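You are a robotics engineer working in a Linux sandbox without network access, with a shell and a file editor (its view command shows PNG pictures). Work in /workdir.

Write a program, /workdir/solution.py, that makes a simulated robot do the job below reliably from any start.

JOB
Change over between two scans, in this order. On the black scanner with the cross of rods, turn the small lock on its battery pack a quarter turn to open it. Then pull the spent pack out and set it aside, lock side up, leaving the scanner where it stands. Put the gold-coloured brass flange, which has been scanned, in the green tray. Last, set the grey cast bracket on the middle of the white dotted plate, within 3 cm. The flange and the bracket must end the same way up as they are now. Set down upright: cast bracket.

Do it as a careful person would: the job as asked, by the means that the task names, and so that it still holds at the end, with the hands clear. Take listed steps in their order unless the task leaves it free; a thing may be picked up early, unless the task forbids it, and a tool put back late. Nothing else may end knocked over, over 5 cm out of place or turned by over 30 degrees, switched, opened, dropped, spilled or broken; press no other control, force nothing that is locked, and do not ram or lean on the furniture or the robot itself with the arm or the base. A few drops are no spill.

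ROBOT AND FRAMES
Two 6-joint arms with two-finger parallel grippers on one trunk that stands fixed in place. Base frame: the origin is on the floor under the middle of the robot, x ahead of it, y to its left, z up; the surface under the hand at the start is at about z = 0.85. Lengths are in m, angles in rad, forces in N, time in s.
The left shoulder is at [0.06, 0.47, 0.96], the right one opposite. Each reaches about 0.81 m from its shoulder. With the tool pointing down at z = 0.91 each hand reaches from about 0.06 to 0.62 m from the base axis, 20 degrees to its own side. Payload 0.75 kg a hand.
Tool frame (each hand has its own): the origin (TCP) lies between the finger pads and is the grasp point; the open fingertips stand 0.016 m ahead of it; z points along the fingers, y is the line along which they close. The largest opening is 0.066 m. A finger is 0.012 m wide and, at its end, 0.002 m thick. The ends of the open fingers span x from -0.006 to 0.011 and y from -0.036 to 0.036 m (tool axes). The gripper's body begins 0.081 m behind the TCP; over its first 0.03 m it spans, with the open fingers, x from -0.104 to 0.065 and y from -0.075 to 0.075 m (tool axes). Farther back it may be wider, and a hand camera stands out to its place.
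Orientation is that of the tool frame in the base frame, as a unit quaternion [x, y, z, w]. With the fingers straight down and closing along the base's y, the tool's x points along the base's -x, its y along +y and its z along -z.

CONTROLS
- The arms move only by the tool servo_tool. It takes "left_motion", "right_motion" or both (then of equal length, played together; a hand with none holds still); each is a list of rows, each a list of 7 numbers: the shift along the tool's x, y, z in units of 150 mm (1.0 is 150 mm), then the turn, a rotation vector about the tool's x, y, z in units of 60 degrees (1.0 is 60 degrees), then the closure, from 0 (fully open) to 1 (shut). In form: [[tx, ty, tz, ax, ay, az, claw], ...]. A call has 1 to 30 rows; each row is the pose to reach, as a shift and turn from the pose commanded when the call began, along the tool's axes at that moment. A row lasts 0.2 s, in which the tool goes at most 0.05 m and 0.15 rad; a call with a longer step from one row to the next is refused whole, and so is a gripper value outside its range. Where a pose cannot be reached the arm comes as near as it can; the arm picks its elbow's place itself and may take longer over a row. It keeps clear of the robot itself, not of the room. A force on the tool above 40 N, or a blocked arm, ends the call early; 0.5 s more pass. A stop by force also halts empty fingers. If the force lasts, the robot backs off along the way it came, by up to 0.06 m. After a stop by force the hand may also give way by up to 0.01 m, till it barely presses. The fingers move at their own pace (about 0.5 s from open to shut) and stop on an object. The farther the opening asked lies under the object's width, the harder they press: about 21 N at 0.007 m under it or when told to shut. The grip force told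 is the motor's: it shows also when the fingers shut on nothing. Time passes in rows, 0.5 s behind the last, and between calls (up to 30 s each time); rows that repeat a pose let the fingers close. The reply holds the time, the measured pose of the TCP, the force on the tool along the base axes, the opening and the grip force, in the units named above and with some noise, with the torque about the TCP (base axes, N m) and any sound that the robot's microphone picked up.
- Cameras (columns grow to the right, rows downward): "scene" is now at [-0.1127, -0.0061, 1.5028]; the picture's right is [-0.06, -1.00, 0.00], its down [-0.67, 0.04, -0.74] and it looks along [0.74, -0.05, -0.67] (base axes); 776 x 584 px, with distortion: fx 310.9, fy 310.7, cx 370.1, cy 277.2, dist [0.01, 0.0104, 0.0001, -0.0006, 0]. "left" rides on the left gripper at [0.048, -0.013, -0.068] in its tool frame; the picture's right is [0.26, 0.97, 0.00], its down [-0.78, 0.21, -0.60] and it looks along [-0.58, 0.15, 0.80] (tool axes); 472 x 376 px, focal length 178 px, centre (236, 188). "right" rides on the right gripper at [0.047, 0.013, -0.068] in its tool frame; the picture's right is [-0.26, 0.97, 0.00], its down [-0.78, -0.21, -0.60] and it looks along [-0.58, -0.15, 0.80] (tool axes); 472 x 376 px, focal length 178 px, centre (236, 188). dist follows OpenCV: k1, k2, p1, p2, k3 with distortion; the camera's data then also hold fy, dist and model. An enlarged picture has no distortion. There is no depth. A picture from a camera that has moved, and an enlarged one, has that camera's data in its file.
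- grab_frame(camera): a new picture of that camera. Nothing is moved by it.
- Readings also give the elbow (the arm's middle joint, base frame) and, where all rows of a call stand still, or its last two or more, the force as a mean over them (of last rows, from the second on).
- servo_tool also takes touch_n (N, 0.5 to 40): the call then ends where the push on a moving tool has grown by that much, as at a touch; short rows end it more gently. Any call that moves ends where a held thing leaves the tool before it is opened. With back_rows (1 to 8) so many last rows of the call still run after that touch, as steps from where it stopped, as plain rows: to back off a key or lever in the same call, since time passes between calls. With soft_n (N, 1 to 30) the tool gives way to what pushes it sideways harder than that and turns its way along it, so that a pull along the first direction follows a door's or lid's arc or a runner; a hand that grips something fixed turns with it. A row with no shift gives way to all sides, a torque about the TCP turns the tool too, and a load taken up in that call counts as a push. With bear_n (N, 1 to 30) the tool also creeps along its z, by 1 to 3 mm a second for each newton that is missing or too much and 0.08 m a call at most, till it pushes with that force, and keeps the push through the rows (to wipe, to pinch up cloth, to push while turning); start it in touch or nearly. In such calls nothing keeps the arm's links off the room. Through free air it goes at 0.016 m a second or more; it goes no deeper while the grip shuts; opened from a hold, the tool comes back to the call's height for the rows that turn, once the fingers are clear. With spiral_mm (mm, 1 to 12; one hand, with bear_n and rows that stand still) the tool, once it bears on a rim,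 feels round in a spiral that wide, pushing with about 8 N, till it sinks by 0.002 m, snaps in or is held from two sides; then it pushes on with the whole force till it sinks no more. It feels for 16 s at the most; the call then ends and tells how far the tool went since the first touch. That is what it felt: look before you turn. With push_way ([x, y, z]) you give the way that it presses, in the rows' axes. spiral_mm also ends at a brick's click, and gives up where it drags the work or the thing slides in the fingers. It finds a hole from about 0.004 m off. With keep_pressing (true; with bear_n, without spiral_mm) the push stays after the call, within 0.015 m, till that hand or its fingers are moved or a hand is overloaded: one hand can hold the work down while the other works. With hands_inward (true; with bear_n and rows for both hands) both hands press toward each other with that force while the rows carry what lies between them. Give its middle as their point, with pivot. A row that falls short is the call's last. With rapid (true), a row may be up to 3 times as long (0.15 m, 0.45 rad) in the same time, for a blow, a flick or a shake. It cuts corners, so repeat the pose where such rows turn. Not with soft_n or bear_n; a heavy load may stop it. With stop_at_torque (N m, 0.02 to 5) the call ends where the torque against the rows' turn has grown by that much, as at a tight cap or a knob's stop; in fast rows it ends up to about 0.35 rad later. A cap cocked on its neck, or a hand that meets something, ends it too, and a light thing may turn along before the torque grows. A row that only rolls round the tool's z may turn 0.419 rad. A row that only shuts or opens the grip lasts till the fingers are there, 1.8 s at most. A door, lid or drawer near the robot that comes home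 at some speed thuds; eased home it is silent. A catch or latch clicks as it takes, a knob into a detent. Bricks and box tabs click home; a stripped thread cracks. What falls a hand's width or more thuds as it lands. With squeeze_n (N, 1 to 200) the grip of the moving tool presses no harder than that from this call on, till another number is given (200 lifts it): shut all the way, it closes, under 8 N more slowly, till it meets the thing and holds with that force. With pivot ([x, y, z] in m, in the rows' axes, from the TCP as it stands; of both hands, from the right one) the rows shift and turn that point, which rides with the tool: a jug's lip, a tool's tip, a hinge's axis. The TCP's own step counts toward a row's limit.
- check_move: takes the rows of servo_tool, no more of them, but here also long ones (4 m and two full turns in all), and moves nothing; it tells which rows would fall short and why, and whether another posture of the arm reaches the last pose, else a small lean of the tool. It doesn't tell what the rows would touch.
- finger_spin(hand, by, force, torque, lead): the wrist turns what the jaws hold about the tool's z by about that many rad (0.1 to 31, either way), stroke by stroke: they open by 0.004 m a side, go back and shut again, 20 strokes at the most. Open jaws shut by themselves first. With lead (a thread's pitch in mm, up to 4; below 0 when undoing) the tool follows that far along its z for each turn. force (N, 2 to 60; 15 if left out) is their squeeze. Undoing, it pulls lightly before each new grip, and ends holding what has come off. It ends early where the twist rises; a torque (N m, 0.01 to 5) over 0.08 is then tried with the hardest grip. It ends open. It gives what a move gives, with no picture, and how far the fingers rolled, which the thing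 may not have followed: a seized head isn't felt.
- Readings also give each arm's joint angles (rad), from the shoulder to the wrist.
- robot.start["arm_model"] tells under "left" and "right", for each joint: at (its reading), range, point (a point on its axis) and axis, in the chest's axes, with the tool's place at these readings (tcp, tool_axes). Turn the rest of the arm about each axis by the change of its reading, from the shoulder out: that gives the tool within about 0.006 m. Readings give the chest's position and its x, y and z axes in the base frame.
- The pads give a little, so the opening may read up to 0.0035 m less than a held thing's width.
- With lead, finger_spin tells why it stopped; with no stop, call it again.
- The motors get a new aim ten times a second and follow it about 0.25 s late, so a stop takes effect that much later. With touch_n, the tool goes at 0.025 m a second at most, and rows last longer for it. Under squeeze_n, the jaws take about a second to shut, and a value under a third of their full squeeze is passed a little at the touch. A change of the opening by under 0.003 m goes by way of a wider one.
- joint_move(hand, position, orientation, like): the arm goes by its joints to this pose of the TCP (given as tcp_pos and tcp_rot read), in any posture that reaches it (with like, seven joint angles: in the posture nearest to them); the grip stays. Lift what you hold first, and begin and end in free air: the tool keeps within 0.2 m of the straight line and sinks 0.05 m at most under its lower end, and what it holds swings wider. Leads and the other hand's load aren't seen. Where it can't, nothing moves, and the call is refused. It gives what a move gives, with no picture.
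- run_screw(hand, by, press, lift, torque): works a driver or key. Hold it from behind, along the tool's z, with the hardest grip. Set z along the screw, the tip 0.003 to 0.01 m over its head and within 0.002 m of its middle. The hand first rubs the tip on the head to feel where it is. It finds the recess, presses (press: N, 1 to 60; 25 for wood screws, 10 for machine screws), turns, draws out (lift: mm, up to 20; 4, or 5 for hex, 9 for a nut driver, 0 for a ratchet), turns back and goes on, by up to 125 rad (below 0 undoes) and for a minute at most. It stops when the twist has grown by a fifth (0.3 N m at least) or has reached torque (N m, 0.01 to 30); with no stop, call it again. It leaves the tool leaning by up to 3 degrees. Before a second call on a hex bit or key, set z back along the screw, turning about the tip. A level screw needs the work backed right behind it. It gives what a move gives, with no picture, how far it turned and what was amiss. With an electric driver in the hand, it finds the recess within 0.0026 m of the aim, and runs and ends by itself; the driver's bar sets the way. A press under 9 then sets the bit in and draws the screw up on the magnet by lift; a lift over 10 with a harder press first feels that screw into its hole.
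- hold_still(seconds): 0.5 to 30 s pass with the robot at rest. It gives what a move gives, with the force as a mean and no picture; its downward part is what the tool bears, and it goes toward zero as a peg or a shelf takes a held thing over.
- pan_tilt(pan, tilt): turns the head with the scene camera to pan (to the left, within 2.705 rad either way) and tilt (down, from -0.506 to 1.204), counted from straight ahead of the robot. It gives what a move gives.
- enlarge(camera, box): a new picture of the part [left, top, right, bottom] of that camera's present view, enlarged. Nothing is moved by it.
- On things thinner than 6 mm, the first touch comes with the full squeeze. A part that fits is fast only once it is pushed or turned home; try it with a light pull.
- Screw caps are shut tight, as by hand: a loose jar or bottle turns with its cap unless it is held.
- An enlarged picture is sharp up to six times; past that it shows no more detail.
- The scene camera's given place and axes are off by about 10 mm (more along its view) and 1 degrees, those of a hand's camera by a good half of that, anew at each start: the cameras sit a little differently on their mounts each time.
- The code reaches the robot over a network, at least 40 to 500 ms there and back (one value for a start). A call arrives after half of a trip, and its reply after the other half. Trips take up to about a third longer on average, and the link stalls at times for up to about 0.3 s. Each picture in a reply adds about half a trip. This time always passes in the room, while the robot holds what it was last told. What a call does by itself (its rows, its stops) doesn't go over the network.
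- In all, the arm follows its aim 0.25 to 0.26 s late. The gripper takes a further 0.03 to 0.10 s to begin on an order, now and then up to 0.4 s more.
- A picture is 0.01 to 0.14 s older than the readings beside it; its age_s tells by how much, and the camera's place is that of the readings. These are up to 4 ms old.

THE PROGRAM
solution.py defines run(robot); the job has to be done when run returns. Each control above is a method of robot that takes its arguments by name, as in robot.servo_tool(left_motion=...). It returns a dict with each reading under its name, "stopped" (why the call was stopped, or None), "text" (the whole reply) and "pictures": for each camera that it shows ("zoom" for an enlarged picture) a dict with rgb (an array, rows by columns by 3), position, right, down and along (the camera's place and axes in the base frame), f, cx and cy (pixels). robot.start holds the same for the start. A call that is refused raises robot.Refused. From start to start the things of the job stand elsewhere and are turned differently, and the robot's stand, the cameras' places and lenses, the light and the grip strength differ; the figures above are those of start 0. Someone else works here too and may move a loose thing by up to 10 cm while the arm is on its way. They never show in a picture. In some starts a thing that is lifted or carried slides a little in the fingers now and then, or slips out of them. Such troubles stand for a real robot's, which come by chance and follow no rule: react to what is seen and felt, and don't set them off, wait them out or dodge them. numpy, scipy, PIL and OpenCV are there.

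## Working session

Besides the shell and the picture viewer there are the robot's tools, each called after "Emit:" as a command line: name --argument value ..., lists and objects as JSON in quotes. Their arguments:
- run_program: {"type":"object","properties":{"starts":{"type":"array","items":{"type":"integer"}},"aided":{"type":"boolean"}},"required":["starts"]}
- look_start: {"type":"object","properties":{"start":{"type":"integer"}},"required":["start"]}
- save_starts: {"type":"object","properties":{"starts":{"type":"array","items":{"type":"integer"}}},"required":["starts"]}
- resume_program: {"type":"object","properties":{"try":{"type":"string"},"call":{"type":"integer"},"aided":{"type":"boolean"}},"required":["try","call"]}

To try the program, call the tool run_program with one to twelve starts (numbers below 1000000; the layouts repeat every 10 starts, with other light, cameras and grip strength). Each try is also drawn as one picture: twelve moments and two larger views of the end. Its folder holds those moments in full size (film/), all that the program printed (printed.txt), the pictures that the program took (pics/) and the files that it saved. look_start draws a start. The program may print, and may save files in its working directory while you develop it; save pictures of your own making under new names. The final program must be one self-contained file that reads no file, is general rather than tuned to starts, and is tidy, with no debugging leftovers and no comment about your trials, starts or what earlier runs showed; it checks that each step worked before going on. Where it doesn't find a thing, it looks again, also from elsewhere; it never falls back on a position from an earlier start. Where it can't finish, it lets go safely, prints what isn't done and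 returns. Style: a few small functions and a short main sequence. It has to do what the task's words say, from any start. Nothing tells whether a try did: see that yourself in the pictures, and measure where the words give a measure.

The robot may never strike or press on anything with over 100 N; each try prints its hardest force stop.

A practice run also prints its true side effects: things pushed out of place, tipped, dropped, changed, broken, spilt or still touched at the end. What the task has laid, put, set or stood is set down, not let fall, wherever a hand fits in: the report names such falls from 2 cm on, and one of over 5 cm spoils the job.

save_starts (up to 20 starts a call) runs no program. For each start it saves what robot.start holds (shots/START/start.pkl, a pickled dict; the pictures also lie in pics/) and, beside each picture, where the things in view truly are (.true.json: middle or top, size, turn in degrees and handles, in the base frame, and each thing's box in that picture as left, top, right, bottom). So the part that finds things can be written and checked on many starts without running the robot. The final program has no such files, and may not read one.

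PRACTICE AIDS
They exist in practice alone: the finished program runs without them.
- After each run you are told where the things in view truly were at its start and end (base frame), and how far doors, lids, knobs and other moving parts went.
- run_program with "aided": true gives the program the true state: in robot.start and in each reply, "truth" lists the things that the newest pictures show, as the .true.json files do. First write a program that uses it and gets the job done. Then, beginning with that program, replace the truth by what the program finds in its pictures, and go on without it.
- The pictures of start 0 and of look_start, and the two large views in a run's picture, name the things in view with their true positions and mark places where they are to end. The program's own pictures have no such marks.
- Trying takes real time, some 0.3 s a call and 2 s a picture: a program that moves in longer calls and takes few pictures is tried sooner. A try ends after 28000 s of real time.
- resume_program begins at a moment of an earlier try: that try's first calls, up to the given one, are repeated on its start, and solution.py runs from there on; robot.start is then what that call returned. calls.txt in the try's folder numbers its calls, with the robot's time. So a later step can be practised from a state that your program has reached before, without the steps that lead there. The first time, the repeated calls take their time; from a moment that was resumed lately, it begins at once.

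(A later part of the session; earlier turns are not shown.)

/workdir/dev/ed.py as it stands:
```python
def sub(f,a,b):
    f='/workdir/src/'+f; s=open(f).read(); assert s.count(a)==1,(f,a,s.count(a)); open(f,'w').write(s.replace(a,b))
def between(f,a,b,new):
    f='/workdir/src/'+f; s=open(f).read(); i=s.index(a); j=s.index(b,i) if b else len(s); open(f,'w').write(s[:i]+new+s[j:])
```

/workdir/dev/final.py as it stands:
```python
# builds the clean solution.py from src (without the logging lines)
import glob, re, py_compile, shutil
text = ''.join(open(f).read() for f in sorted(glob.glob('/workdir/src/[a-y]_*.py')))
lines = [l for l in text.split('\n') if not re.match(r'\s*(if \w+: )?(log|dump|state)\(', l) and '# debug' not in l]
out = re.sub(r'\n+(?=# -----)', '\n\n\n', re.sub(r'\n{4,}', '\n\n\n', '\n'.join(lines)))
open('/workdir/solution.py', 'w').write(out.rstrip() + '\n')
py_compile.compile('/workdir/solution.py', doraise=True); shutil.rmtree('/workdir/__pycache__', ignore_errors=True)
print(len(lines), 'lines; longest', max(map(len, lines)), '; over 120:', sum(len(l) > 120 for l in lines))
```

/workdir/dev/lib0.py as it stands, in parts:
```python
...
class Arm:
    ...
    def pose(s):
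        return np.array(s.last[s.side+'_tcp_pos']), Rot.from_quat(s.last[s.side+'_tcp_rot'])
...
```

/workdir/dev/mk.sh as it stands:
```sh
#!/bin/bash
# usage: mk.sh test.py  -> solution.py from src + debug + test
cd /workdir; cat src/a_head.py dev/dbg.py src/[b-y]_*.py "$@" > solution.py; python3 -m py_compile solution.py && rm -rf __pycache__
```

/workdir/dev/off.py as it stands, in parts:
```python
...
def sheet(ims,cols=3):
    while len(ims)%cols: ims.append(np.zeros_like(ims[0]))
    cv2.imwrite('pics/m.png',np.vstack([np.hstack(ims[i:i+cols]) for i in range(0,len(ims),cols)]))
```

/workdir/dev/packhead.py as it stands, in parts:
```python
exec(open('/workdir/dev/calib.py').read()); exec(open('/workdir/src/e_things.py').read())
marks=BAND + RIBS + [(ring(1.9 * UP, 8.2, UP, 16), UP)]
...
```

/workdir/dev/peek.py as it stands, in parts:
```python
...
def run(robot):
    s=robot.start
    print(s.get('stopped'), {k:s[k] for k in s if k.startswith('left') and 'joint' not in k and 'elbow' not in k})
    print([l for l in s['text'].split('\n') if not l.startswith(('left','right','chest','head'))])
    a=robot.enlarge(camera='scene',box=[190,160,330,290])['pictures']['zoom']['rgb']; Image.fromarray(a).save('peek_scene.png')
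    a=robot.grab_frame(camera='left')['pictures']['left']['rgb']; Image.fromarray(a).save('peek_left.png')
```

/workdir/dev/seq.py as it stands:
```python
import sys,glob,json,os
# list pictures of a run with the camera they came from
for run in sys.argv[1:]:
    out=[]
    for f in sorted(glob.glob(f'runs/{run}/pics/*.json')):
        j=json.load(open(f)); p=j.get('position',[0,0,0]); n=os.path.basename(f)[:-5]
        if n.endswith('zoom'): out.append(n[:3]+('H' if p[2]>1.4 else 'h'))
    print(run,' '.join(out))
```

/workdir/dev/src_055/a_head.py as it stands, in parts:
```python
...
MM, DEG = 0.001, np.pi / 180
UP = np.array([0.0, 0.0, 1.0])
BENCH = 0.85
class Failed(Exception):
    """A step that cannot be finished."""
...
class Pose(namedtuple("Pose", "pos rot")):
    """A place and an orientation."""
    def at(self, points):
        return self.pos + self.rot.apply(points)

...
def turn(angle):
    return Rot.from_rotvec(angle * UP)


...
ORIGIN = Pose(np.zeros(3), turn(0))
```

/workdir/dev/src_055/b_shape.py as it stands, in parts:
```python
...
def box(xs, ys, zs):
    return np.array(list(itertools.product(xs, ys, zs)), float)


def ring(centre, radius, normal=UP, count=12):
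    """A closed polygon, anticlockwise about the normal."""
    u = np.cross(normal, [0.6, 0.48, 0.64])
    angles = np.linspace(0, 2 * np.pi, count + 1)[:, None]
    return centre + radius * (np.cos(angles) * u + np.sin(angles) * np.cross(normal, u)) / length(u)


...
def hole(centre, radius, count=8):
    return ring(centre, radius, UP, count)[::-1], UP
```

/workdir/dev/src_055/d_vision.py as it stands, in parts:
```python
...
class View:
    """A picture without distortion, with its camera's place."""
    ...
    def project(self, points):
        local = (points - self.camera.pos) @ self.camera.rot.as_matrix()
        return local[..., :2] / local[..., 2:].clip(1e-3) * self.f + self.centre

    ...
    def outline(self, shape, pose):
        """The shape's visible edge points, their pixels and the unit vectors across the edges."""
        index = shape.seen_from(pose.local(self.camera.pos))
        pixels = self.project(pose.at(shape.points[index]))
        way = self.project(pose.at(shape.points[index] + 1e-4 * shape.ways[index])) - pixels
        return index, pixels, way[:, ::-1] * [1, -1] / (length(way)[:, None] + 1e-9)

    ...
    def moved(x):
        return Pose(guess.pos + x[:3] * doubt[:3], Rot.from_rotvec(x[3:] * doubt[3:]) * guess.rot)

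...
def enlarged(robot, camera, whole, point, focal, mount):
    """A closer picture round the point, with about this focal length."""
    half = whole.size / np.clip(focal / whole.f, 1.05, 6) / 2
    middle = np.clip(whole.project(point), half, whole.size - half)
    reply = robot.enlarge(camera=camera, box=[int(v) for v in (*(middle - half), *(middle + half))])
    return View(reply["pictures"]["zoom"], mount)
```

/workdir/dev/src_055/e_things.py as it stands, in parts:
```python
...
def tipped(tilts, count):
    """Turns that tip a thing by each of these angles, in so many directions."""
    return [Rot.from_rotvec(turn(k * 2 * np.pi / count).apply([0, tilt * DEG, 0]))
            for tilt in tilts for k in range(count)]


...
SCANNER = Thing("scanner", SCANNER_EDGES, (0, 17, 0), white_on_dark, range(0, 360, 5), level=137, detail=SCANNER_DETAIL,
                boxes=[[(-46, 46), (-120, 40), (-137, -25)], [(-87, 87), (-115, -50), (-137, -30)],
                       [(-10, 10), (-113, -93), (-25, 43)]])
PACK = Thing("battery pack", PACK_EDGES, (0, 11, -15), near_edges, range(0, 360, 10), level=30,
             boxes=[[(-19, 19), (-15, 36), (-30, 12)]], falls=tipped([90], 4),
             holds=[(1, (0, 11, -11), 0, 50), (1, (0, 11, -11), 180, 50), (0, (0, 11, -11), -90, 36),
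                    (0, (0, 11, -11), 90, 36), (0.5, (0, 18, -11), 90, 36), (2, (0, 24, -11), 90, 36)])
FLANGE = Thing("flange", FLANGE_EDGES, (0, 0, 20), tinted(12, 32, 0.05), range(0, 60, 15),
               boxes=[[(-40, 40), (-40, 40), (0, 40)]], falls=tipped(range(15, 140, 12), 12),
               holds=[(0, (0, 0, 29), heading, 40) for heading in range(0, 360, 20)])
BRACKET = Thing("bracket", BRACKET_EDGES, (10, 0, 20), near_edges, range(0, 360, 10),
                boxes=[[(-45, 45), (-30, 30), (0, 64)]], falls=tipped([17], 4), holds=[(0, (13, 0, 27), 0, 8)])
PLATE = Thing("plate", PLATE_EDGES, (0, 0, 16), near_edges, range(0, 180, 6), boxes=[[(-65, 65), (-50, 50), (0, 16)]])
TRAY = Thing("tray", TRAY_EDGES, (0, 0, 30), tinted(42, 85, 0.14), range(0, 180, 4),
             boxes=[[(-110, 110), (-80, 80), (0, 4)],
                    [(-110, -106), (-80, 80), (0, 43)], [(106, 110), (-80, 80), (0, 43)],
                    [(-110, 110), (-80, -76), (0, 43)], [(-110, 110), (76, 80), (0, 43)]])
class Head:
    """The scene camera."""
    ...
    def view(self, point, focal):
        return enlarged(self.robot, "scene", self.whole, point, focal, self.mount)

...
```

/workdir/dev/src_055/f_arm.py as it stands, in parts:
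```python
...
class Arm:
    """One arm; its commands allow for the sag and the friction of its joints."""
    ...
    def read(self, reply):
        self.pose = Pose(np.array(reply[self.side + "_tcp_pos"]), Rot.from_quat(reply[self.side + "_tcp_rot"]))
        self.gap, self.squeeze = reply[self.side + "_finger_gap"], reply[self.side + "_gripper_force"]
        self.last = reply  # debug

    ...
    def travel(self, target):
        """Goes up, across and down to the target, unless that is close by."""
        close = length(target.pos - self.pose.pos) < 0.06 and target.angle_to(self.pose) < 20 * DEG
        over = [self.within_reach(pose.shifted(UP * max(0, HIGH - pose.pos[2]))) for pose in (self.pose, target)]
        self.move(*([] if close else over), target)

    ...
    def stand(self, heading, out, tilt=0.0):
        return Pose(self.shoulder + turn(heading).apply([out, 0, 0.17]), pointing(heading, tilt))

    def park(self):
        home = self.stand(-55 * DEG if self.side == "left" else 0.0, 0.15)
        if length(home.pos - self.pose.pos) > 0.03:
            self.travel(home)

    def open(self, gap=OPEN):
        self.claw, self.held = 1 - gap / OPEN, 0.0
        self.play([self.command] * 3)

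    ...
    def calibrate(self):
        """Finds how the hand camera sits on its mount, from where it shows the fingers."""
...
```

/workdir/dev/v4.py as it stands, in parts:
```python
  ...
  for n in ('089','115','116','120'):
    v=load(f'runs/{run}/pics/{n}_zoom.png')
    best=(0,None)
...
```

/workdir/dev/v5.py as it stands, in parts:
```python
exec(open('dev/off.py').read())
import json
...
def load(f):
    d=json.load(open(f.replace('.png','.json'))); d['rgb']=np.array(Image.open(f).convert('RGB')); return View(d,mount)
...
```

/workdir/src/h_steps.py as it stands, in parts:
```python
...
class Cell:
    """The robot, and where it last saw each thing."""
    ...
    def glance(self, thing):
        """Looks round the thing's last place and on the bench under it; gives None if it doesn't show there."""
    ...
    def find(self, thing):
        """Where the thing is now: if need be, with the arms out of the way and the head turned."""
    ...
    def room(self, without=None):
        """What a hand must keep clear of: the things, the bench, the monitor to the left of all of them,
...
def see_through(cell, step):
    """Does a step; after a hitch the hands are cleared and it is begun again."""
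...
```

View /workdir/pics/m.png

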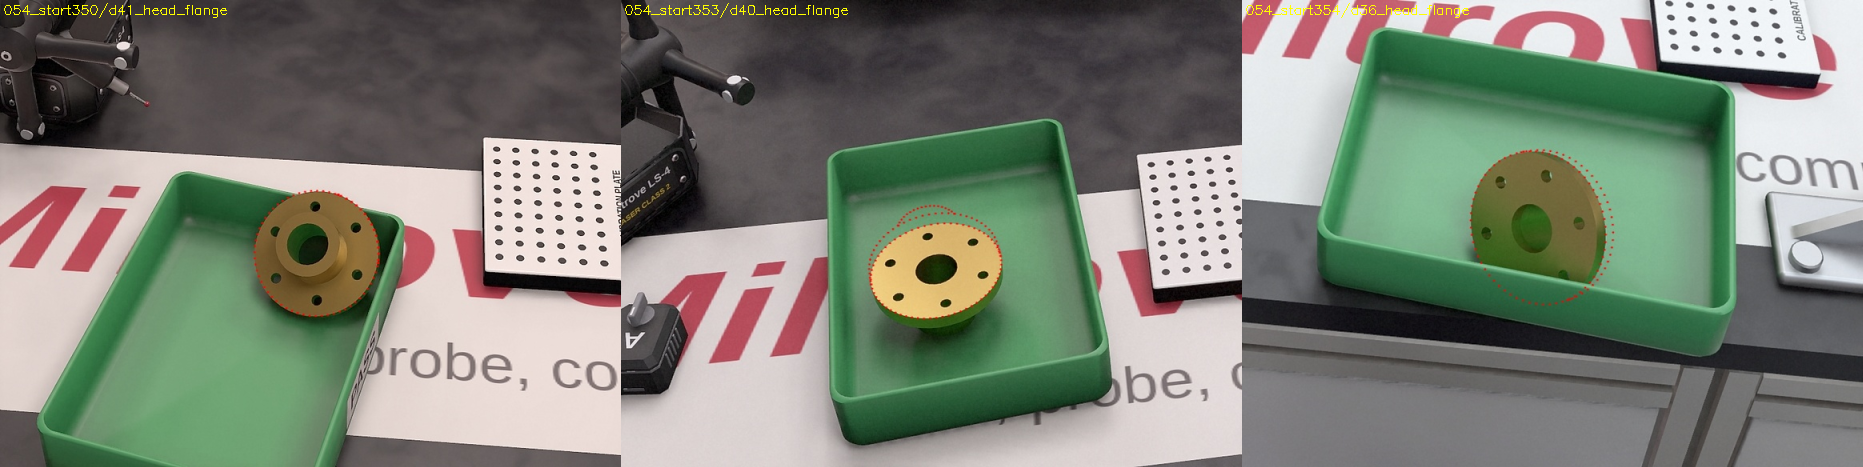

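```bash
cd /workdir; cat > dev/mock.py <<'E'
exec(open('dev/off.py').read())
import json, os
from PIL import Image
def loadpic(f):
    d=json.load(open(f.replace('.png','.json'))); d['rgb']=np.array(Image.open(f).convert('RGB')); return d
class Mock:
    """serves head zooms by resampling saved head zooms (same pan), finest on top"""
    def __init__(s, run, lo, hi):
        fs=sorted(glob.glob(f'runs/{run}/pics/*.png')); num=lambda f:int(os.path.basename(f)[:3])
        s.whole=loadpic([f for f in fs if f.endswith('scene.png') and num(f)<=lo][-1])
        z=[loadpic(f) for f in fs if f.endswith('zoom.png') and lo<=num(f)<=hi]
        s.z=sorted([p for p in z if p['position'][2]>1.4 and np.allclose(p['along'],s.whole['along'],atol=.01)],key=lambda p:p['f'])
    def enlarge(s,camera,box):
        w=s.whole; k=776/(box[2]-box[0]); d=dict(s.z[0]); d.update(f=w['f']*k,cx=(w['cx']-box[0])*k,cy=(w['cy']-box[1])*k)
        out=np.zeros((584,776,3),np.uint8)
        for p in s.z:
            r=d['f']/p['f']; M=np.array([[r,0,d['cx']-.5-r*(p['cx']-.5)],[0,r,d['cy']-.5-r*(p['cy']-.5)]])
            im=p['rgb'] if r>.9 else cv2.GaussianBlur(p['rgb'],(0,0),.35/r)
            m=cv2.warpAffine(np.ones(im.shape[:2],np.uint8),M,(776,584),flags=cv2.INTER_NEAREST)>0
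            out[m]=cv2.warpAffine(im,M,(776,584),flags=cv2.INTER_CUBIC,borderMode=cv2.BORDER_REPLICATE)[m]
        d['rgb']=out; return {'pictures':{'zoom':d}}
def mockhead(run,lo,hi):
    m=Mock(run,lo,hi); h=Head(m); h.whole=View(m.whole); return h
def overlay(h,thing,pose,size=300):
    v=h.view(pose.at(thing.anchor),1700); a=v.rgb[:,:,::-1].copy()
    for u in v.outline(thing.edges,pose)[1]: cv2.circle(a,(int(u[0]*16),int(u[1]*16)),12,(0,0,255),-1,cv2.LINE_AA,4)
    u=np.clip(v.project(pose.at(thing.anchor)),size/2,v.size-size/2).astype(int); return a[u[1]-size//2:u[1]+size//2,u[0]-size//2:u[0]+size//2]
E
cat > dev/v6.py <<'E'
exec(open('dev/mock.py').read())
import sys
CASES=[('054_start350',192,202),('054_start353',205,223),('054_start354',155,170),('055_start407',152,155)]
ims=[]
for run,lo,hi in CASES:
    h=mockhead(run,lo,hi); print('==',run,len(h.robot.z)); t=time.time()
    p=h.find(FLANGE,np.array([(0.52,0.25,BENCH),(0.5,-0.22,BENCH)])+UP*.005,0.27,FLANGE.upright+FLANGE.fallen)
    print('   %.0fs'%(time.time()-t)); ims.append(overlay(h,FLANGE,p) if p else np.zeros((300,300,3),np.uint8))
sheet(ims,4)
E
python3 dev/seq.py 054_start353 054_start354 | awk '{printf "%s:", $1; for(i=NF-42;i<=NF;i++) printf " %s",$i; print ""}'; ls runs/054_start35[034]/pics/*scene.png; cat runs/054_start350/pics/195_zoom.json | head -c 600; grep -n "FLANGE_EDGES = " -A3 src/c_models.py; grep -n "def hole" -A2 src/b_shape.py src/c_models.py
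```

```text
054_start353: 181H 182H 183H 187H 188H 189H 190H 191H 193H 194H 196H 198h 200H 201H 202H 204H 205H 206H 208h 211H 212H 213H 215H 216H 217H 219h 221H 222H 223H 226H 227H 228H 230h 232H 233H 234H 236H 237H 238H 240h 243H 244H 245H
054_start354: 076H 078H 080H 086H 088h 093h 108H 109H 110H 111H 112H 113H 114H 115H 116H 117H 120H 122h 126h 142h 146H 147H 149H 151h 156h 170H 171H 172H 173H 174H 175H 177H 178H 182H 183H 184H 185H 186H 190H 191H 192H 193H 194H
runs/054_start350/pics/000_scene.png
runs/054_start350/pics/020_scene.png
runs/054_start353/pics/000_scene.png
runs/054_start353/pics/021_scene.png
runs/054_start353/pics/186_scene.png
runs/054_start354/pics/000_scene.png
runs/054_start354/pics/017_scene.png
runs/054_start354/pics/181_scene.png
runs/054_start354/pics/189_scene.png
{"position": [-0.111, 0.0096, 1.5064], "right": [0.099, -0.9951, 0.0], "down": [-0.6407, -0.0638, -0.7651], "along": [0.7614, 0.0758, -0.6439], "f": 1701.3, "cx": 77.9, "cy": 177.4, "age_s": 0.033}44:FLANGE_EDGES = Shape(
45-    [disc((0, 0, 0), (0, 0, 9.5), 40, 32), disc((0, 0, 9.5), (0, 0, 40), 20)],
46-    [hole((0, 0, 40), 13, 16)] + [hole(turn(k * 60 * DEG).apply([30, 0, 9.5]), 3.5) for k in range(6)])
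47-PLATE_EDGES = Shape(
src/b_shape.py:58:def hole(centre, radius, count=8):
src/b_shape.py-59-    return ring(centre, radius, UP, count)[::-1], UP
src/b_shape.py-60-
```

```bash
cd /workdir; cat > /tmp/e.py <<'E'
import sys; sys.path.insert(0,'dev')
from ed import *
sub('b_shape.py','''def hole(centre, radius, count=8):
    return ring(centre, radius, UP, count)[::-1], UP
''','''def hole(centre, radius, count=8, face=UP):
    return ring(centre, radius, face, count)[::-1], face
''')
sub('c_models.py','''    [hole((0, 0, 40), 13, 16)] + [hole(turn(k * 60 * DEG).apply([30, 0, 9.5]), 3.5) for k in range(6)])
''','''    [hole((0, 0, z), 13, 16, face) for z, face in ((40, UP), (0, -UP))]
    + [hole(turn(k * 60 * DEG).apply([30, 0, z]), 3.5, 8, face) for k in range(6) for z, face in ((9.5, UP), (0, -UP))])
''')
sub('e_things.py','falls=tipped(range(15, 140, 12), 12),','falls=tipped(range(15, 140, 12), 12) + tipped([180], 1),')
E
python3 /tmp/e.py; sed -i "s/('054_start353',205,223),('054_start354',155,170)/('054_start353',187,196),('054_start354',170,178)/" dev/v6.py; python3 dev/v6.py 2>&1 | cut -c1-140; cat dev/mf.py
```

```text
== 054_start350 10
  head flange 0.7 [474.1  61.3 861. ] 6.7 tilt 33.6
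   12s
== 054_start353 8
  head flange 0.8 [486.2  93.3 886.3] -167.8 tilt 179.6
   10s
== 054_start354 8
  head flange 0.6 [333.6 -49.8 889. ] 72.9 tilt 122.6
  head flange 0.6 [332.9 -49.7 889.9] 36.3 tilt 122.6
  head flange 0.3 [336.4 -50.1 885.1] 91.1 tilt 134.7
   9s
== 055_start407 4
  head flange 0.8 [ 517.6 -196.4  837.8] 33.3 tilt 13.7
   10s
exec(open('dev/off.py').read())
import sys
def log(*a): pass
def attempt(c):
    try:
        arms=[c.right,c.left]
        g=[(20 * abs(x) + 60 * abs(y), c.places[TRAY].at([x, y, z]), 0.055) for x, y, z in lattice(UP * 0.004, (0.045, 0.016, 0), 0.016)] + stopovers(c, FLANGE)
        pose=c.places[FLANGE]; room=c.room(FLANGE)
        arm,grip,w=plan_grip(arms,FLANGE,pose,g,room)
        arm.pose=arm.within_reach(pose.times(grip).shifted(UP*0.018))
        put,way=plan_carry(arm,FLANGE,grip,g,room); p=put.times(grip.inverse())
        c.places[FLANGE]=p if p.fallen else Pose(p.pos*[1,1,0]+UP*BENCH,turn(0))
        tray=(abs(c.places[TRAY].local(p.pos)) < (0.08, 0.05, 0.04)).all()
        return ('lay' if p.fallen else 'TRAY' if tray else 'up'),(arm.side[0],round(np.arccos(-pose.times(grip).axis[2])/DEG),round(max(length(arm.wrist(p)) for p in way)/MM),round((way[0].pos[2]-arm.pose.pos[2])/MM),round(clearance(pose.times(grip).at(HAND_POINTS),room)/MM),round(clearance(put.at(HAND_POINTS),room)/MM),*(p.pos[:2]*100).round().astype(int).tolist())
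    except Failed as e: return 'FAIL',str(e)[:14]
for yaw in range(-116,240,int(sys.argv[4])):
    c=mkcell(int(sys.argv[1]))
    if sys.argv[1]=='0': c.places[TRAY]=Pose(np.array([.374,.137,BENCH]),turn(171*DEG)); c.places[PACK]=Pose(np.array([.508,.28,BENCH+.03]),turn(0))
    spot=np.array([float(sys.argv[2]),float(sys.argv[3]),0])
    rot=turn(yaw*DEG)*Rot.from_euler('y',123*DEG)
    c.places[FLANGE]=Pose(spot+UP*(BENCH+.0277)-rot.apply(FLANGE.anchor),rot); t=time.time()
    out=[]
    for k in range(4):
        out+=attempt(c)
        if out[-2] in('FAIL','TRAY'): break
    print(yaw,*out,'%.0fs'%(time.time()-t),flush=True)
```

View /workdir/pics/m.png

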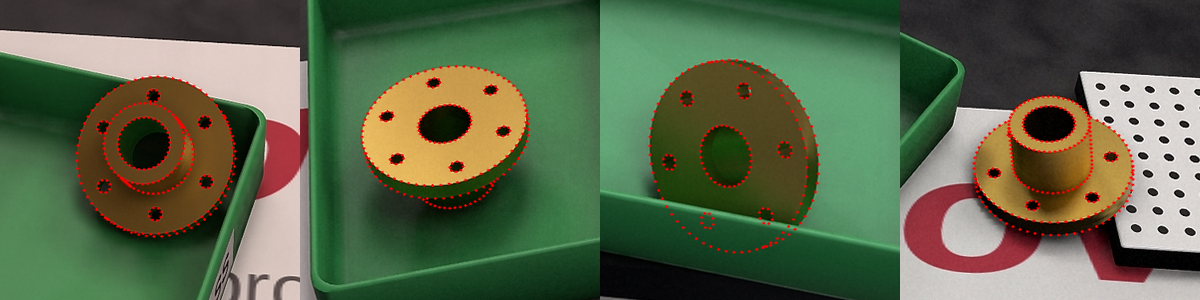

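```bash
cd /workdir; (timeout 280 python3 dev/mf.py 3 0.49 0.09 45 > /tmp/a.txt 2>&1 &  timeout 280 python3 dev/mf.py 4 0.37 -0.055 45 > /tmp/b.txt 2>&1; wait); cat /tmp/a.txt; echo; cat /tmp/b.txt; (timeout 250 python3 dev/mf.py 8 0.53 -0.015 45 > /tmp/a.txt 2>&1 &  timeout 250 python3 dev/mf.py 7 0.50 -0.19 45 > /tmp/b.txt 2>&1; wait); echo; cat /tmp/a.txt; echo; cat /tmp/b.txt
```

```text
-116 TRAY ('l', 50, 528, 16, 4, 21, 52, 10) 0s
-71 FAIL the flange is  0s
-26 FAIL the flange is  0s
19 TRAY ('l', 65, 490, 25, -2, 27, 52, 10) 0s
64 TRAY ('l', 38, 552, 21, 19, 27, 52, 10) 0s
109 TRAY ('l', 38, 546, 11, 28, 27, 52, 10) 0s
154 TRAY ('l', 33, 587, 20, 31, 27, 52, 10) 0s
199 TRAY ('l', 38, 547, 21, 20, 21, 52, 10) 0s

-116 TRAY ('r', 33, 542, 20, 37, 21, 37, -4) 1s
-71 TRAY ('r', 33, 546, 20, 31, 31, 37, -3) 0s
-26 TRAY ('r', 38, 523, 12, 24, 21, 37, -4) 1s
19 TRAY ('l', 50, 558, 16, 12, 23, 36, -7) 1s
64 TRAY ('l', 38, 575, 11, 20, 23, 36, -7) 0s
109 TRAY ('l', 38, 592, 21, 20, 23, 36, -7) 1s
154 TRAY ('l', 38, 581, 21, 28, 23, 36, -7) 0s
199 TRAY ('r', 33, 539, 20, 27, 21, 37, -4) 0s

-116 TRAY ('l', 65, 569, 25, 1, 10, 58, 6) 0s
-71 TRAY ('r', 50, 581, 16, -1, 11, 55, -1) 0s
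-26 TRAY ('r', 65, 567, 25, -2, 11, 55, -1) 0s
19 TRAY ('l', 65, 575, 28, -2, 10, 58, 6) 0s
64 TRAY ('l', 50, 588, 16, 3, 9, 58, 6) 0s
109 TRAY ('r', 65, 569, 28, -2, 11, 55, -1) 0s
154 TRAY ('r', 50, 582, 16, 3, 9, 55, -1) 0s
199 TRAY ('l', 50, 592, 69, 1, 9, 58, 6) 1s

-116 TRAY ('r', 33, 590, 50, 42, 14, 52, -4) 1s
-71 TRAY ('r', 38, 554, 51, 36, 14, 52, -5) 1s
-26 TRAY ('r', 50, 532, 56, 25, 14, 52, -4) 1s
19 FAIL the flange is  0s
64 TRAY ('r', 65, 552, 58, -2, 14, 52, -4) 1s
109 TRAY ('r', 38, 566, 52, 32, 14, 52, -4) 1s
154 TRAY ('r', 33, 591, 50, 48, 12, 52, -4) 1s
199 TRAY ('r', 38, 592, 52, 36, 14, 52, -4) 1s
```

```bash
cd /workdir; sed -n '/^class Head/,$p' src/e_things.py; sed -n '1,45p' src/h_steps.py; grep -n "head\b\|Head" src/*.py dev/off.py | grep -v "^src/e_"
```

```text
class Head:
    """The scene camera."""

    def __init__(self, robot):
        self.robot, self.mount, self.pan, self.whole = robot, ORIGIN, None, None

    def face(self, pan):
        if pan != self.pan:
            self.robot.pan_tilt(pan=pan, tilt=0.7)
            self.robot.hold_still(seconds=0.5)
            self.pan, self.whole = pan, View(self.robot.grab_frame(camera="scene")["pictures"]["scene"])

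    def view(self, point, focal):
        return enlarged(self.robot, "scene", self.whole, point, focal, self.mount)

    @staticmethod
    def fit(thing, view, guess):
        tilt = 5 * DEG if thing.fallen else DEG
        return refine(thing.edges, [view], guess, [10 * MM, 10 * MM, 8 * MM, tilt, tilt, 4 * DEG], (7, 5, 4, 3, 2, 2))

    def check(self, thing, guess):
        """(match, pose) from a close picture of where the thing seems to be; a fallen one must show better."""
        view = self.view(guess.at(thing.anchor), 1100 if thing is TRAY else 1700)
        match, pose = self.fit(thing, view, guess)
        log("  head", thing.name, match, pose.pos / MM, pose.yaw / DEG, "tilt", np.arccos(pose.axis[2]) / DEG)
        dump("head_" + thing.name, [view], [(thing.edges, pose)])
        if not thing.fallen:  # standing on the bench tells its distance better than its size does
            anchor = pose.at(thing.anchor)
            pose = pose.shifted(view.on_level(anchor, BENCH + thing.level + thing.anchor[2]) - anchor)
        return (match, Pose(pose.pos, turn(pose.yaw))) if pose.axis[2] > np.cos(8 * DEG) else (match - 0.1, pose)

    def candidates(self, thing, centre, half, rots):
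        """(match, pose) for what may be the thing, level with the centre and within half of it."""
        centre = centre + UP * thing.anchor[2]
        view, spots = self.view(centre, 850), lattice(centre, (half, half, 0), 3.5 * MM)
        spots = spots[view.inside(view.project(spots))]
        u, v = view.project(spots).round().astype(int).T
        spots = spots[ndimage.binary_dilation(thing.hint(view))[v, u]]
        guesses = search(thing.edges, view, spots, rots, 3, thing.anchor, keep=6)
        return [self.fit(thing, view, guess) for guess in guesses]

    def find(self, thing, centres, half, rots, last=None):
        """The thing's pose, or None if it doesn't show.
        Less of it need show where it was last, but for the pack: its empty seat looks a little like it."""
        match, pose = self.check(thing, last) if last else (0.0, None)
        if match > 0.55:
            return pose
        fits = [(match + 0.1 * bool(last and thing is not PACK and apart(pose.pos, last.pos) < 0.015), pose)]
        rough = [fit for centre in centres for fit in self.candidates(thing, centre, half, rots)]
        for match, pose in sorted(rough, key=lambda fit: -fit[0])[:3]:
            if match > 0.33 and max(fit[0] for fit in fits) < 0.6:
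                fits.append(self.check(thing, pose))
        match, pose = max(fits, key=lambda fit: fit[0])
        return pose if match > 0.46 else None

    def agree(self, seen, exact):
        """Corrects the camera's aim by a point that a hand has measured."""
        camera = self.whole.camera.times(self.mount)
        seen, exact = (camera.local(point) / length(camera.local(point)) for point in (seen, exact))
        self.mount = Pose(self.mount.pos, self.mount.rot * Rot.from_rotvec(np.cross(seen, exact)))
        log("  head mount", self.mount.rot.as_rotvec() / DEG)


# ---------------------------------------------------------------- the job

class Cell:
    """The robot, and where it last saw each thing."""

    def __init__(self, robot):
        self.head, self.left, self.right = Head(robot), Arm(robot, "left"), Arm(robot, "right")
        self.places = {}

    def glance(self, thing):
        """Looks round the thing's last place and on the bench under it; gives None if it doesn't show there."""
        last, level = self.places.get(thing), BENCH + thing.level + 5 * MM
        centres = last and [np.r_[last.pos[:2], level]] + ([last.pos] if last.pos[2] > level + 0.04 else [])
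        pose = last and self.head.find(thing, centres, 0.14, thing.upright, last)
        if pose:
            self.places[thing] = pose
        return pose

    def find(self, thing):
        """Where the thing is now: if need be, with the arms out of the way and the head turned."""
        pose, rots = self.glance(thing), thing.upright + thing.fallen * (thing in self.places)
        centres = np.array([(0.52, 0.25, BENCH), (0.5, -0.22, BENCH)]) + UP * (thing.level + 5 * MM)
        for pan in (0.1, -0.15, 0.3):
            if not pose:
                self.left.park()
                self.right.park()
                self.head.face(pan)
                pose = self.head.find(thing, centres, 0.27, rots)
        if not pose:
            raise Failed(f"the {thing.name} is not to be seen on the bench")
        self.places[thing] = pose
        return pose

    def room(self, without=None):
        """What a hand must keep clear of: the things, the bench, the monitor to the left of all of them,
        and the rail along the bench's front, which ends to the left of whatever lies that far forward."""
        scanner_y, spots = self.places[SCANNER].pos[1], [pose.pos for pose in self.places.values()]
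        left = max([scanner_y + 0.14] + [y + 0.09 for _, y, _ in spots])
        rail = max([scanner_y - 0.18] + [y + 0.045 for x, y, _ in spots if x < 0.39])
        fixed = np.array([[(0.2, 1), (-1, 1), (0, BENCH)], [(0.3, 1), (left, 1), (0, 2)],
                          [(0.2, 0.38), (rail, 1), (0, BENCH + 0.05)]])
        return [(pose, thing.boxes) for thing, pose in self.places.items() if thing is not without] + [(ORIGIN, fixed)]

src/a_head.py:4:Things are found by fitting edge models to pictures: roughly with the head camera,
src/h_steps.py:9:        self.head, self.left, self.right = Head(robot), Arm(robot, "left"), Arm(robot, "right")
src/h_steps.py:16:        pose = last and self.head.find(thing, centres, 0.14, thing.upright, last)
src/h_steps.py:22:        """Where the thing is now: if need be, with the arms out of the way and the head turned."""
src/h_steps.py:29:                self.head.face(pan)
src/h_steps.py:30:                pose = self.head.find(thing, centres, 0.27, rots)
src/h_steps.py:70:                cell.head.agree(seen.at(thing.anchor), pose.at(thing.anchor))
dev/off.py:3:src = open('src/a_head.py').read() + "\ndef _r(x): return round(float(x),1) if isinstance(x,(float,np.floating)) else [_r(y) for y in x] if isinstance(x,(list,tuple)) else x\ndef log(*a): print(*map(_r,a))\ndef dump(*a): pass\ndef state(*a): pass\ndef finish(): pass\nnp.set_printoptions(precision=1, suppress=True, linewidth=200)\n" + ''.join(open(f).read() for f in sorted(glob.glob('src/[b-y]_*.py')))
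```

```bash
cd /workdir; cat > /tmp/e.py <<'E'
import sys; sys.path.insert(0,'dev')
from ed import *
between('e_things.py','class Head:','    @staticmethod','''class Lookout:
    """Finds things from afar, with the head's camera or a hand's; distance is about how far off they are."""

    def __init__(self, robot, camera, distance, mount=ORIGIN):
        self.robot, self.camera, self.distance, self.mount, self.whole = robot, camera, distance, mount, None

    def refresh(self):
        """Takes in the view after the camera has moved."""
        self.robot.hold_still(seconds=0.5)
        self.whole = View(self.robot.grab_frame(camera=self.camera)["pictures"][self.camera])
        return self

    def view(self, point, detail):
        """A closer picture round the point, with about so many pixels to a metre."""
        return enlarged(self.robot, self.camera, self.whole, point, detail * self.distance, self.mount)

''')
sub('h_steps.py','''        self.head, self.left, self.right = Head(robot), Arm(robot, "left"), Arm(robot, "right")
        self.places = {}
''','''        self.robot, self.left, self.right = robot, Arm(robot, "left"), Arm(robot, "right")
        self.head, self.places = Lookout(robot, "scene", 1.0), {}
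''')
between('h_steps.py','    def find(self, thing):','    def room(','''    def lookouts(self):
        """Sets up one view of the bench after the other, and gives its lookout and the points to look round:
        the head with the arms out of its way, then each hand from above."""
        for pan in (0.1, -0.15):
            self.left.park()
            self.right.park()
            self.robot.pan_tilt(pan=pan, tilt=0.7)
            yield self.head.refresh(), [(0.52, 0.25), (0.5, -0.22)]
        for arm, heading in ((self.left, -35 * DEG), (self.right, 35 * DEG)):
            for out in (0.3, 0.44):
                arm.travel(arm.stand(heading, out))
                yield Lookout(self.robot, arm.side, 0.37, arm.mount).refresh(), [arm.stand(heading, out + 0.08).pos[:2]]
            arm.park()

    def find(self, thing):
        """Where the thing is now: near its last place, or else anywhere on the bench."""
        rots, level = thing.upright + thing.fallen * (thing in self.places), BENCH + thing.level + 5 * MM
        sightings = (lookout.find(thing, [np.r_[point, level] for point in points], 0.27, rots)
                     for lookout, points in self.lookouts())
        pose = self.glance(thing) or next(filter(None, sightings), None)
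        if not pose:
            raise Failed(f"the {thing.name} is not to be seen on the bench")
        self.places[thing] = pose
        return pose

''')
E
python3 /tmp/e.py; sed -i 's/h=Head(m)/h=Lookout(m,"scene",1.0)/' dev/mock.py; grep -n "SLIP test" -B1 -A3 runs/054_start358/log.txt | cut -c1-120; tail -4 runs/054_start358/log.txt; awk '{printf "%s:%s ", $1,substr($4,1,1)}' runs/054_start358/calls.txt | tail -c 420; echo; tail -5 runs/054_start358/printed.txt; grep -n "head tray\|head plate\|head bracket\|head flange\|hand scanner" runs/054_start358/log.txt | cut -c1-110 | tail -14
```

```text
60-  settle [-0.5  0.2 -0.3] [-0.  -0.1  0. ]
61:SLIP test battery pack 4 7 [ 491.7  306.5 1007.3]
62-SLIPPED or held up test drop
63-  head battery pack 0.23 [575.4 329.7 984.8] 44.5 tilt 2.43
64-    -> d18
  File "solution.py", line 895, in find
    raise Failed(f"the {thing.name} is not to be seen on the bench")
<run_path>.Failed: the battery pack is not to be seen on the bench

:s 31:s 32:s 33:s 34:s 35:s 36:s 37:s 38:s 39:s 40:s 41:s 42:g 43:e 44:g 45:e 46:s 47:s 48:s 49:e 50:e 51:e 52:e 53:e 54:e 55:e 56:e 57:e 58:e 59:e 60:e 61:e 62:e 63:e 64:s 65:s 66:e 67:g 68:e 69:s 70:s 71:g 72:e 73:s 74:s 75:s 76:s 77:s 78:s 79:s 80:s 81:s 82:s 83:e 84:e 85:e 86:e 87:e 88:e 89:e 90:e 91:e 92:e 93:e 94:p 95:h 96:g 97:e 98:e 99:e 100:e 101:e 102:p 103:h 104:g 105:e 106:e 107:e 108:e 109:e 110:s 111:s 
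Stopped: the battery pack is not to be seen on the bench. Not done: setting the pack aside, putting the flange in the tray, setting the bracket on the plate.
12:  hand scanner 0.68 [575.8 332.8 983.6] 42.48 lean [-2.4 -0.2  0. ] off [ -2.9 -10.9  -3.5]
17:  hand scanner 0.68 [576.4 331.1 985.4] 42.11 lean [-2.5 -0.2  0. ] off [0.5 0.2 0.6]
26:  hand scanner 0.66 [576.8 332.5 985.3] 46.12 lean [-3.5  1.9  0. ] off [ 0.5  0.8 -0.2]
31:  head tray 0.71 [546.4   5.9 865.4] 63.82 tilt 0.5
33:  head plate 0.55 [ 517.3 -200.7  868.4] -0.3 tilt 0.76
35:  head plate 0.49 [ 516.7 -200.6  869.1] 179.73 tilt 0.67
37:  head plate 0.33 [ 513.9 -219.8  853.8] 89.41 tilt 1.49
39:  head flange 0.73 [ 516.4 -200.4  885.8] 59.72 tilt 0.52
41:  head bracket 0.64 [ 314.3 -335.6  859.2] 11.28 tilt 1.65
48:  hand scanner 0.65 [575.4 332.6 983.4] 45.94 lean [-2.9 -0.1  0. ] off [ 1.6 -0.1 -2.7]
53:  hand scanner 0.66 [576.2 330.9 984.6] 45.99 lean [-3.2  0.5  0. ] off [0.8 0.1 0.3]
```

```bash
cd /workdir; cat > dev/test_hid.py <<'E'

def run(robot):
    cell = Cell(robot)
    for arm in (cell.left, cell.right): arm.park(); arm.calibrate(); arm.park()
    for thing in (TRAY, PLATE, FLANGE, BRACKET): cell.find(thing)
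    cell.places[SCANNER] = cell.places[PACK] = Pose(np.array([.576, .331, .987]), turn(46 * DEG))
    try:
        see_through(cell, remove_pack); print('ok')
    except Failed as e: print(e)
E
dev/mk.sh dev/test_hid.py
```

```text
(no output)
```

Emit:
resume_program --try "054_start358" --call 82

```text
start 358: the program ran to its end; ended at 535 s after 155 calls; force stops 0; side effects: none; picture: runs/058_start358/film.png
truly, at the start (base frame, m): scanner battery lock middle [0.576, 0.33, 0.992], turned to 0.0 degrees (shut 0.0, open 90.0); laser scanner middle [0.603, 0.3, 0.939], turned 43.0 degrees; brass flange middle [0.54, -0.19, 0.886], turned 0.0 degrees; pass tray top [0.564, 0.017, 0.854], turned -116.0 degrees; cast bracket middle [0.33, -0.32, 0.882], turned 12.0 degrees; calibration plate middle [0.54, -0.19, 0.858], turned 0.0 degrees; upright monitor middle [0.54, 0.564, 1.185], turned -3.0 degrees; parts tray middle [0.564, 0.017, 0.872], turned -116.0 degrees
truly, at the end (base frame, m): scanner battery lock middle [0.462, 0.227, 0.885], turned to 89.3 degrees (shut 0.0, open 90.0); laser scanner middle [0.603, 0.304, 0.939], turned 47.0 degrees; brass flange middle [0.54, -0.19, 0.886], turned 0.0 degrees; pass tray top [0.564, 0.017, 0.854], turned -116.0 degrees; cast bracket middle [0.33, -0.32, 0.882], turned 12.0 degrees; calibration plate middle [0.54, -0.19, 0.858], turned 0.0 degrees; battery pack middle [0.453, 0.234, 0.865], turned 54.0 degrees; upright monitor middle [0.54, 0.564, 1.185], turned -3.0 degrees
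truly, parts that move: scanner battery lock turns from 0 (shut) to 90 (open) degrees: 0 at the start, 0 to 90 on the way, 89.3 at the end; scan button slides from 0 (shut) to 3 (open) mm: -0 at the start, -0 to -0 on the way, -0 at the end; clear button slides from 0 (shut) to 3 (open) mm: -0 at the start, -0 to -0 on the way, -0 at the end
ok
```

```bash
cd /workdir; grep -v "\-> d" runs/058_start358/log.txt | cut -c1-130 | sed -n '12,90p'
```

```text
  head battery pack 0.33 [592.1 270.8 884.7] -88.48 tilt 6.57
  head battery pack 0.33 [614.4 271.  886.7] 91.25 tilt 3.31
  head battery pack 0.33 [668.3 288.3 891.2] -70.81 tilt 11.27
  head battery pack 0.48 [687.9 295.2 873.5] -70.5 tilt 99.76
  head battery pack 0.49 [685.8 293.6 851.5] 109.16 tilt 98.09
  head battery pack 0.4 [ 573.6 -155.7  884. ] -90.86 tilt 97.14
  head battery pack 0.43 [683.2 300.7 880. ] -69.15 tilt 91.69
  head battery pack 0.46 [685.6 300.6 854.5] 111.72 tilt 94.19
  head battery pack 0.42 [ 576.3 -154.2  857.8] 89.74 tilt 96.8
  head battery pack 0.65 [407.3 350.1 882. ] 71.01 tilt 3.83
  head tray 0.63 [555.3  23.2 860.9] 64.11 tilt 0.88
  head plate 0.31 [ 541.5 -189.7  849.2] 1.03 tilt 2.22
  head plate 0.56 [ 521.4 -182.7  868.8] 0.32 tilt 0.34
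  head plate 0.49 [ 520.8 -182.6  869.5] -179.63 tilt 0.23
  head plate 0.41 [ 508.2 -182.8  868.9] 0.23 tilt 0.53
  head flange 0.3 [ 521.  -185.9  887. ] 60.28 tilt 6.37
  head flange 0.73 [ 520.8 -182.6  885.8] 0.44 tilt 0.06
  head bracket 0.35 [ 320.3 -325.4  858.1] 11.57 tilt 2.14
  head bracket 0.64 [ 319.8 -319.   858.1] 12.04 tilt 1.51
  head battery pack 0.2 [409.9 351.9 877.6] 75.01 tilt 2.21
  head battery pack 0.52 [379.6 344.5 894.6] 72.35 tilt 0.12
  head battery pack 0.51 [381.8 346.1 891.9] 71.68 tilt 0.96
  head battery pack 0.35 [364.2 354.9 887.7] -107.68 tilt 0.57
plan grip battery pack 14.2 ['left', 15.0, 72.35, 50.0, 22.16, 362.54]
  head battery pack 0.52 [377.8 343.2 896.8] 72.61 tilt 0.43
  head battery pack 0.52 [379.7 344.6 894.6] 72.33 tilt 0.2
  head battery pack 0.31 [375.6 343.4 900. ] 85.23 tilt 8.2
  head battery pack 0.35 [362.2 353.6 890.2] -107.68 tilt 0.56
  hand battery pack 0.64 [404.7 343.7 882.6] 69.97 lean [-4.4  1.2  0. ] off [ 25.   -0.8 -11.9]
plan grip battery pack 17.36 ['left', 0.0, 74.56, 36.0, -5.23, 377.88]
  settle [-0.   0.5 -1.7] [-0.3 -0.1 -0.1]
  hand battery pack 0.69 [400.6 339.  879.3] 69.02 lean [-3.3  1.1  0. ] off [-2.8 -0.2 -1.5]
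  settle [-0.1  0.1 -0.7] [0.2 0.1 0.2]
  settle [ 0.3 -0.7  1. ] [-0.1 -0.1 -0.6]
   gripped t 424.1 pos [391.8 340.1 877.3] F [2.4, -0.5, 6.7] gap 35.4 32.9
SLIPPED or held up the left hand has lost its hold
  head battery pack 0.18 [400.5 340.3 877.7] 73.59 tilt 3.94
  head battery pack 0.54 [381.4 340.1 895.3] 73.02 tilt 0.22
  head battery pack 0.54 [383.7 341.8 892.4] 72.3 tilt 0.83
  head battery pack 0.38 [362.6 348.2 892.4] -107.07 tilt 0.43
  head tray 0.64 [555.2  23.2 860.9] 64.13 tilt 0.87
  head plate 0.56 [ 522.4 -182.9  867.9] 0.33 tilt 0.43
  head flange 0.74 [ 520.1 -182.4  886.5] 0.43 tilt 0.04
  head bracket 0.64 [ 319.9 -319.   858. ] 12.06 tilt 1.56
  head battery pack 0.54 [379.7 339.  897.3] 73.28 tilt 0.54
  head battery pack 0.54 [381.5 340.2 895.1] 72.99 tilt 0.16
  head battery pack 0.55 [381.  339.9 895.8] 73.15 tilt 0.26
  head battery pack 0.54 [384.1 342.  891.9] 72.23 tilt 0.75
plan grip battery pack 14.12 ['left', 15.0, 73.15, 50.0, 23.41, 366.97]
  head battery pack 0.54 [379.4 338.8 897.6] 73.38 tilt 0.76
  head battery pack 0.54 [381.5 340.2 895.1] 72.99 tilt 0.15
  head battery pack 0.54 [380.1 339.3 896.8] 73.3 tilt 0.6
  head battery pack 0.54 [384.7 342.4 891.2] 72.16 tilt 0.96
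  hand battery pack 0.65 [406.7 339.3 882.2] 70.2 lean [-4.2  1.7  0. ] off [ 23.8  -5.  -14.2]
plan grip battery pack 17.82 ['left', 0.0, 68.49, 36.0, -5.71, 380.37]
  settle [ 1.6 -2.6 -1.6] [-0.2  0.  -0. ]
  hand battery pack 0.7 [402.9 335.1 879.3] 69.61 lean [-2.9  0.9  0. ] off [-2.2 -0.1 -1.2]
  settle [-0.2  0.6 -0.8] [ 0.2 -0.2  0.2]
  settle [-0.4  1.   0.4] [ 0.4  0.1 -0.1]
   gripped t 474.1 pos [393.5 337.4 877.1] F [3.4, -0.2, 8.1] gap 35.2 32.7
   lifted t 476.1 pos [391.4 338.2 894.1] F [0.1, -0.3, -10.7] gap 35.2 32.8
carry battery pack 4.41 [460. 230. 880.] rise 60.0 clear 28.3
  settle [-0.5 -0.1 -0. ] [ 0.1 -0.  -0. ]
  carried [ 0.6 -0.2  2.1]
  settle [ 0.5 -0.6  2.2] [-0.1  0.1 -0.1]
  lowered [  0.8  -0.5 -15.7] [4.9, -2.6, 14.0]
  lowered [  2.3  -1.2 -16.1] [3.2, -1.5, 25.6]
   opened t 490.1 pos [456.2 234.3 872.2] F [2.7, -1.2, 5.9] gap 66.0 0.0
  hand battery pack 0.75 [464.4 229.4 878.7] 52.84 lean [-2.4  1.5  0. ] off [ 3.8 -2.7 -1.1]
  head battery pack 0.21 [462.2 228.  880.5] 56.27 tilt 5.06
  head battery pack 0.75 [444.6 235.2 894.3] 54.95 tilt 1.57
plan pinch 0.2 [0.0, -21.41, 1] [23.0, 23.0, 23.0]
  head battery pack 0.75 [444.3 235.1 894.6] 54.94 tilt 1.52
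  hand battery pack 0.69 [463.7 232.1 878.7] 53.87 lean [-1.9  1.   0. ] off [ 17.3  -6.3 -16.5]
plan pinch 0.29 [2.0, -0.96, 1] [21.94, 22.01, 22.57]
  settle [-0.1  0.9  1.1] [-0.2  0.1  0.1]
  hand battery pack 0.75 [463.  229.6 879.3] 52.94 lean [-2.   0.2  0. ] off [ 0.1 -1.   1. ]
  wing 0.46 89.31
```

```bash
cd /workdir; cp -r src dev/src_059; python3 dev/final.py; cp solution.py dev/final_059.py; grep -n "log(\|dump(\|state(\|open(['\"]" solution.py; python3 -m pyflakes solution.py 2>/dev/null; diff dev/final_055.py solution.py | grep -c '^[<>]'
```

```text
1131 lines; longest 120 ; over 120: 0
104
```

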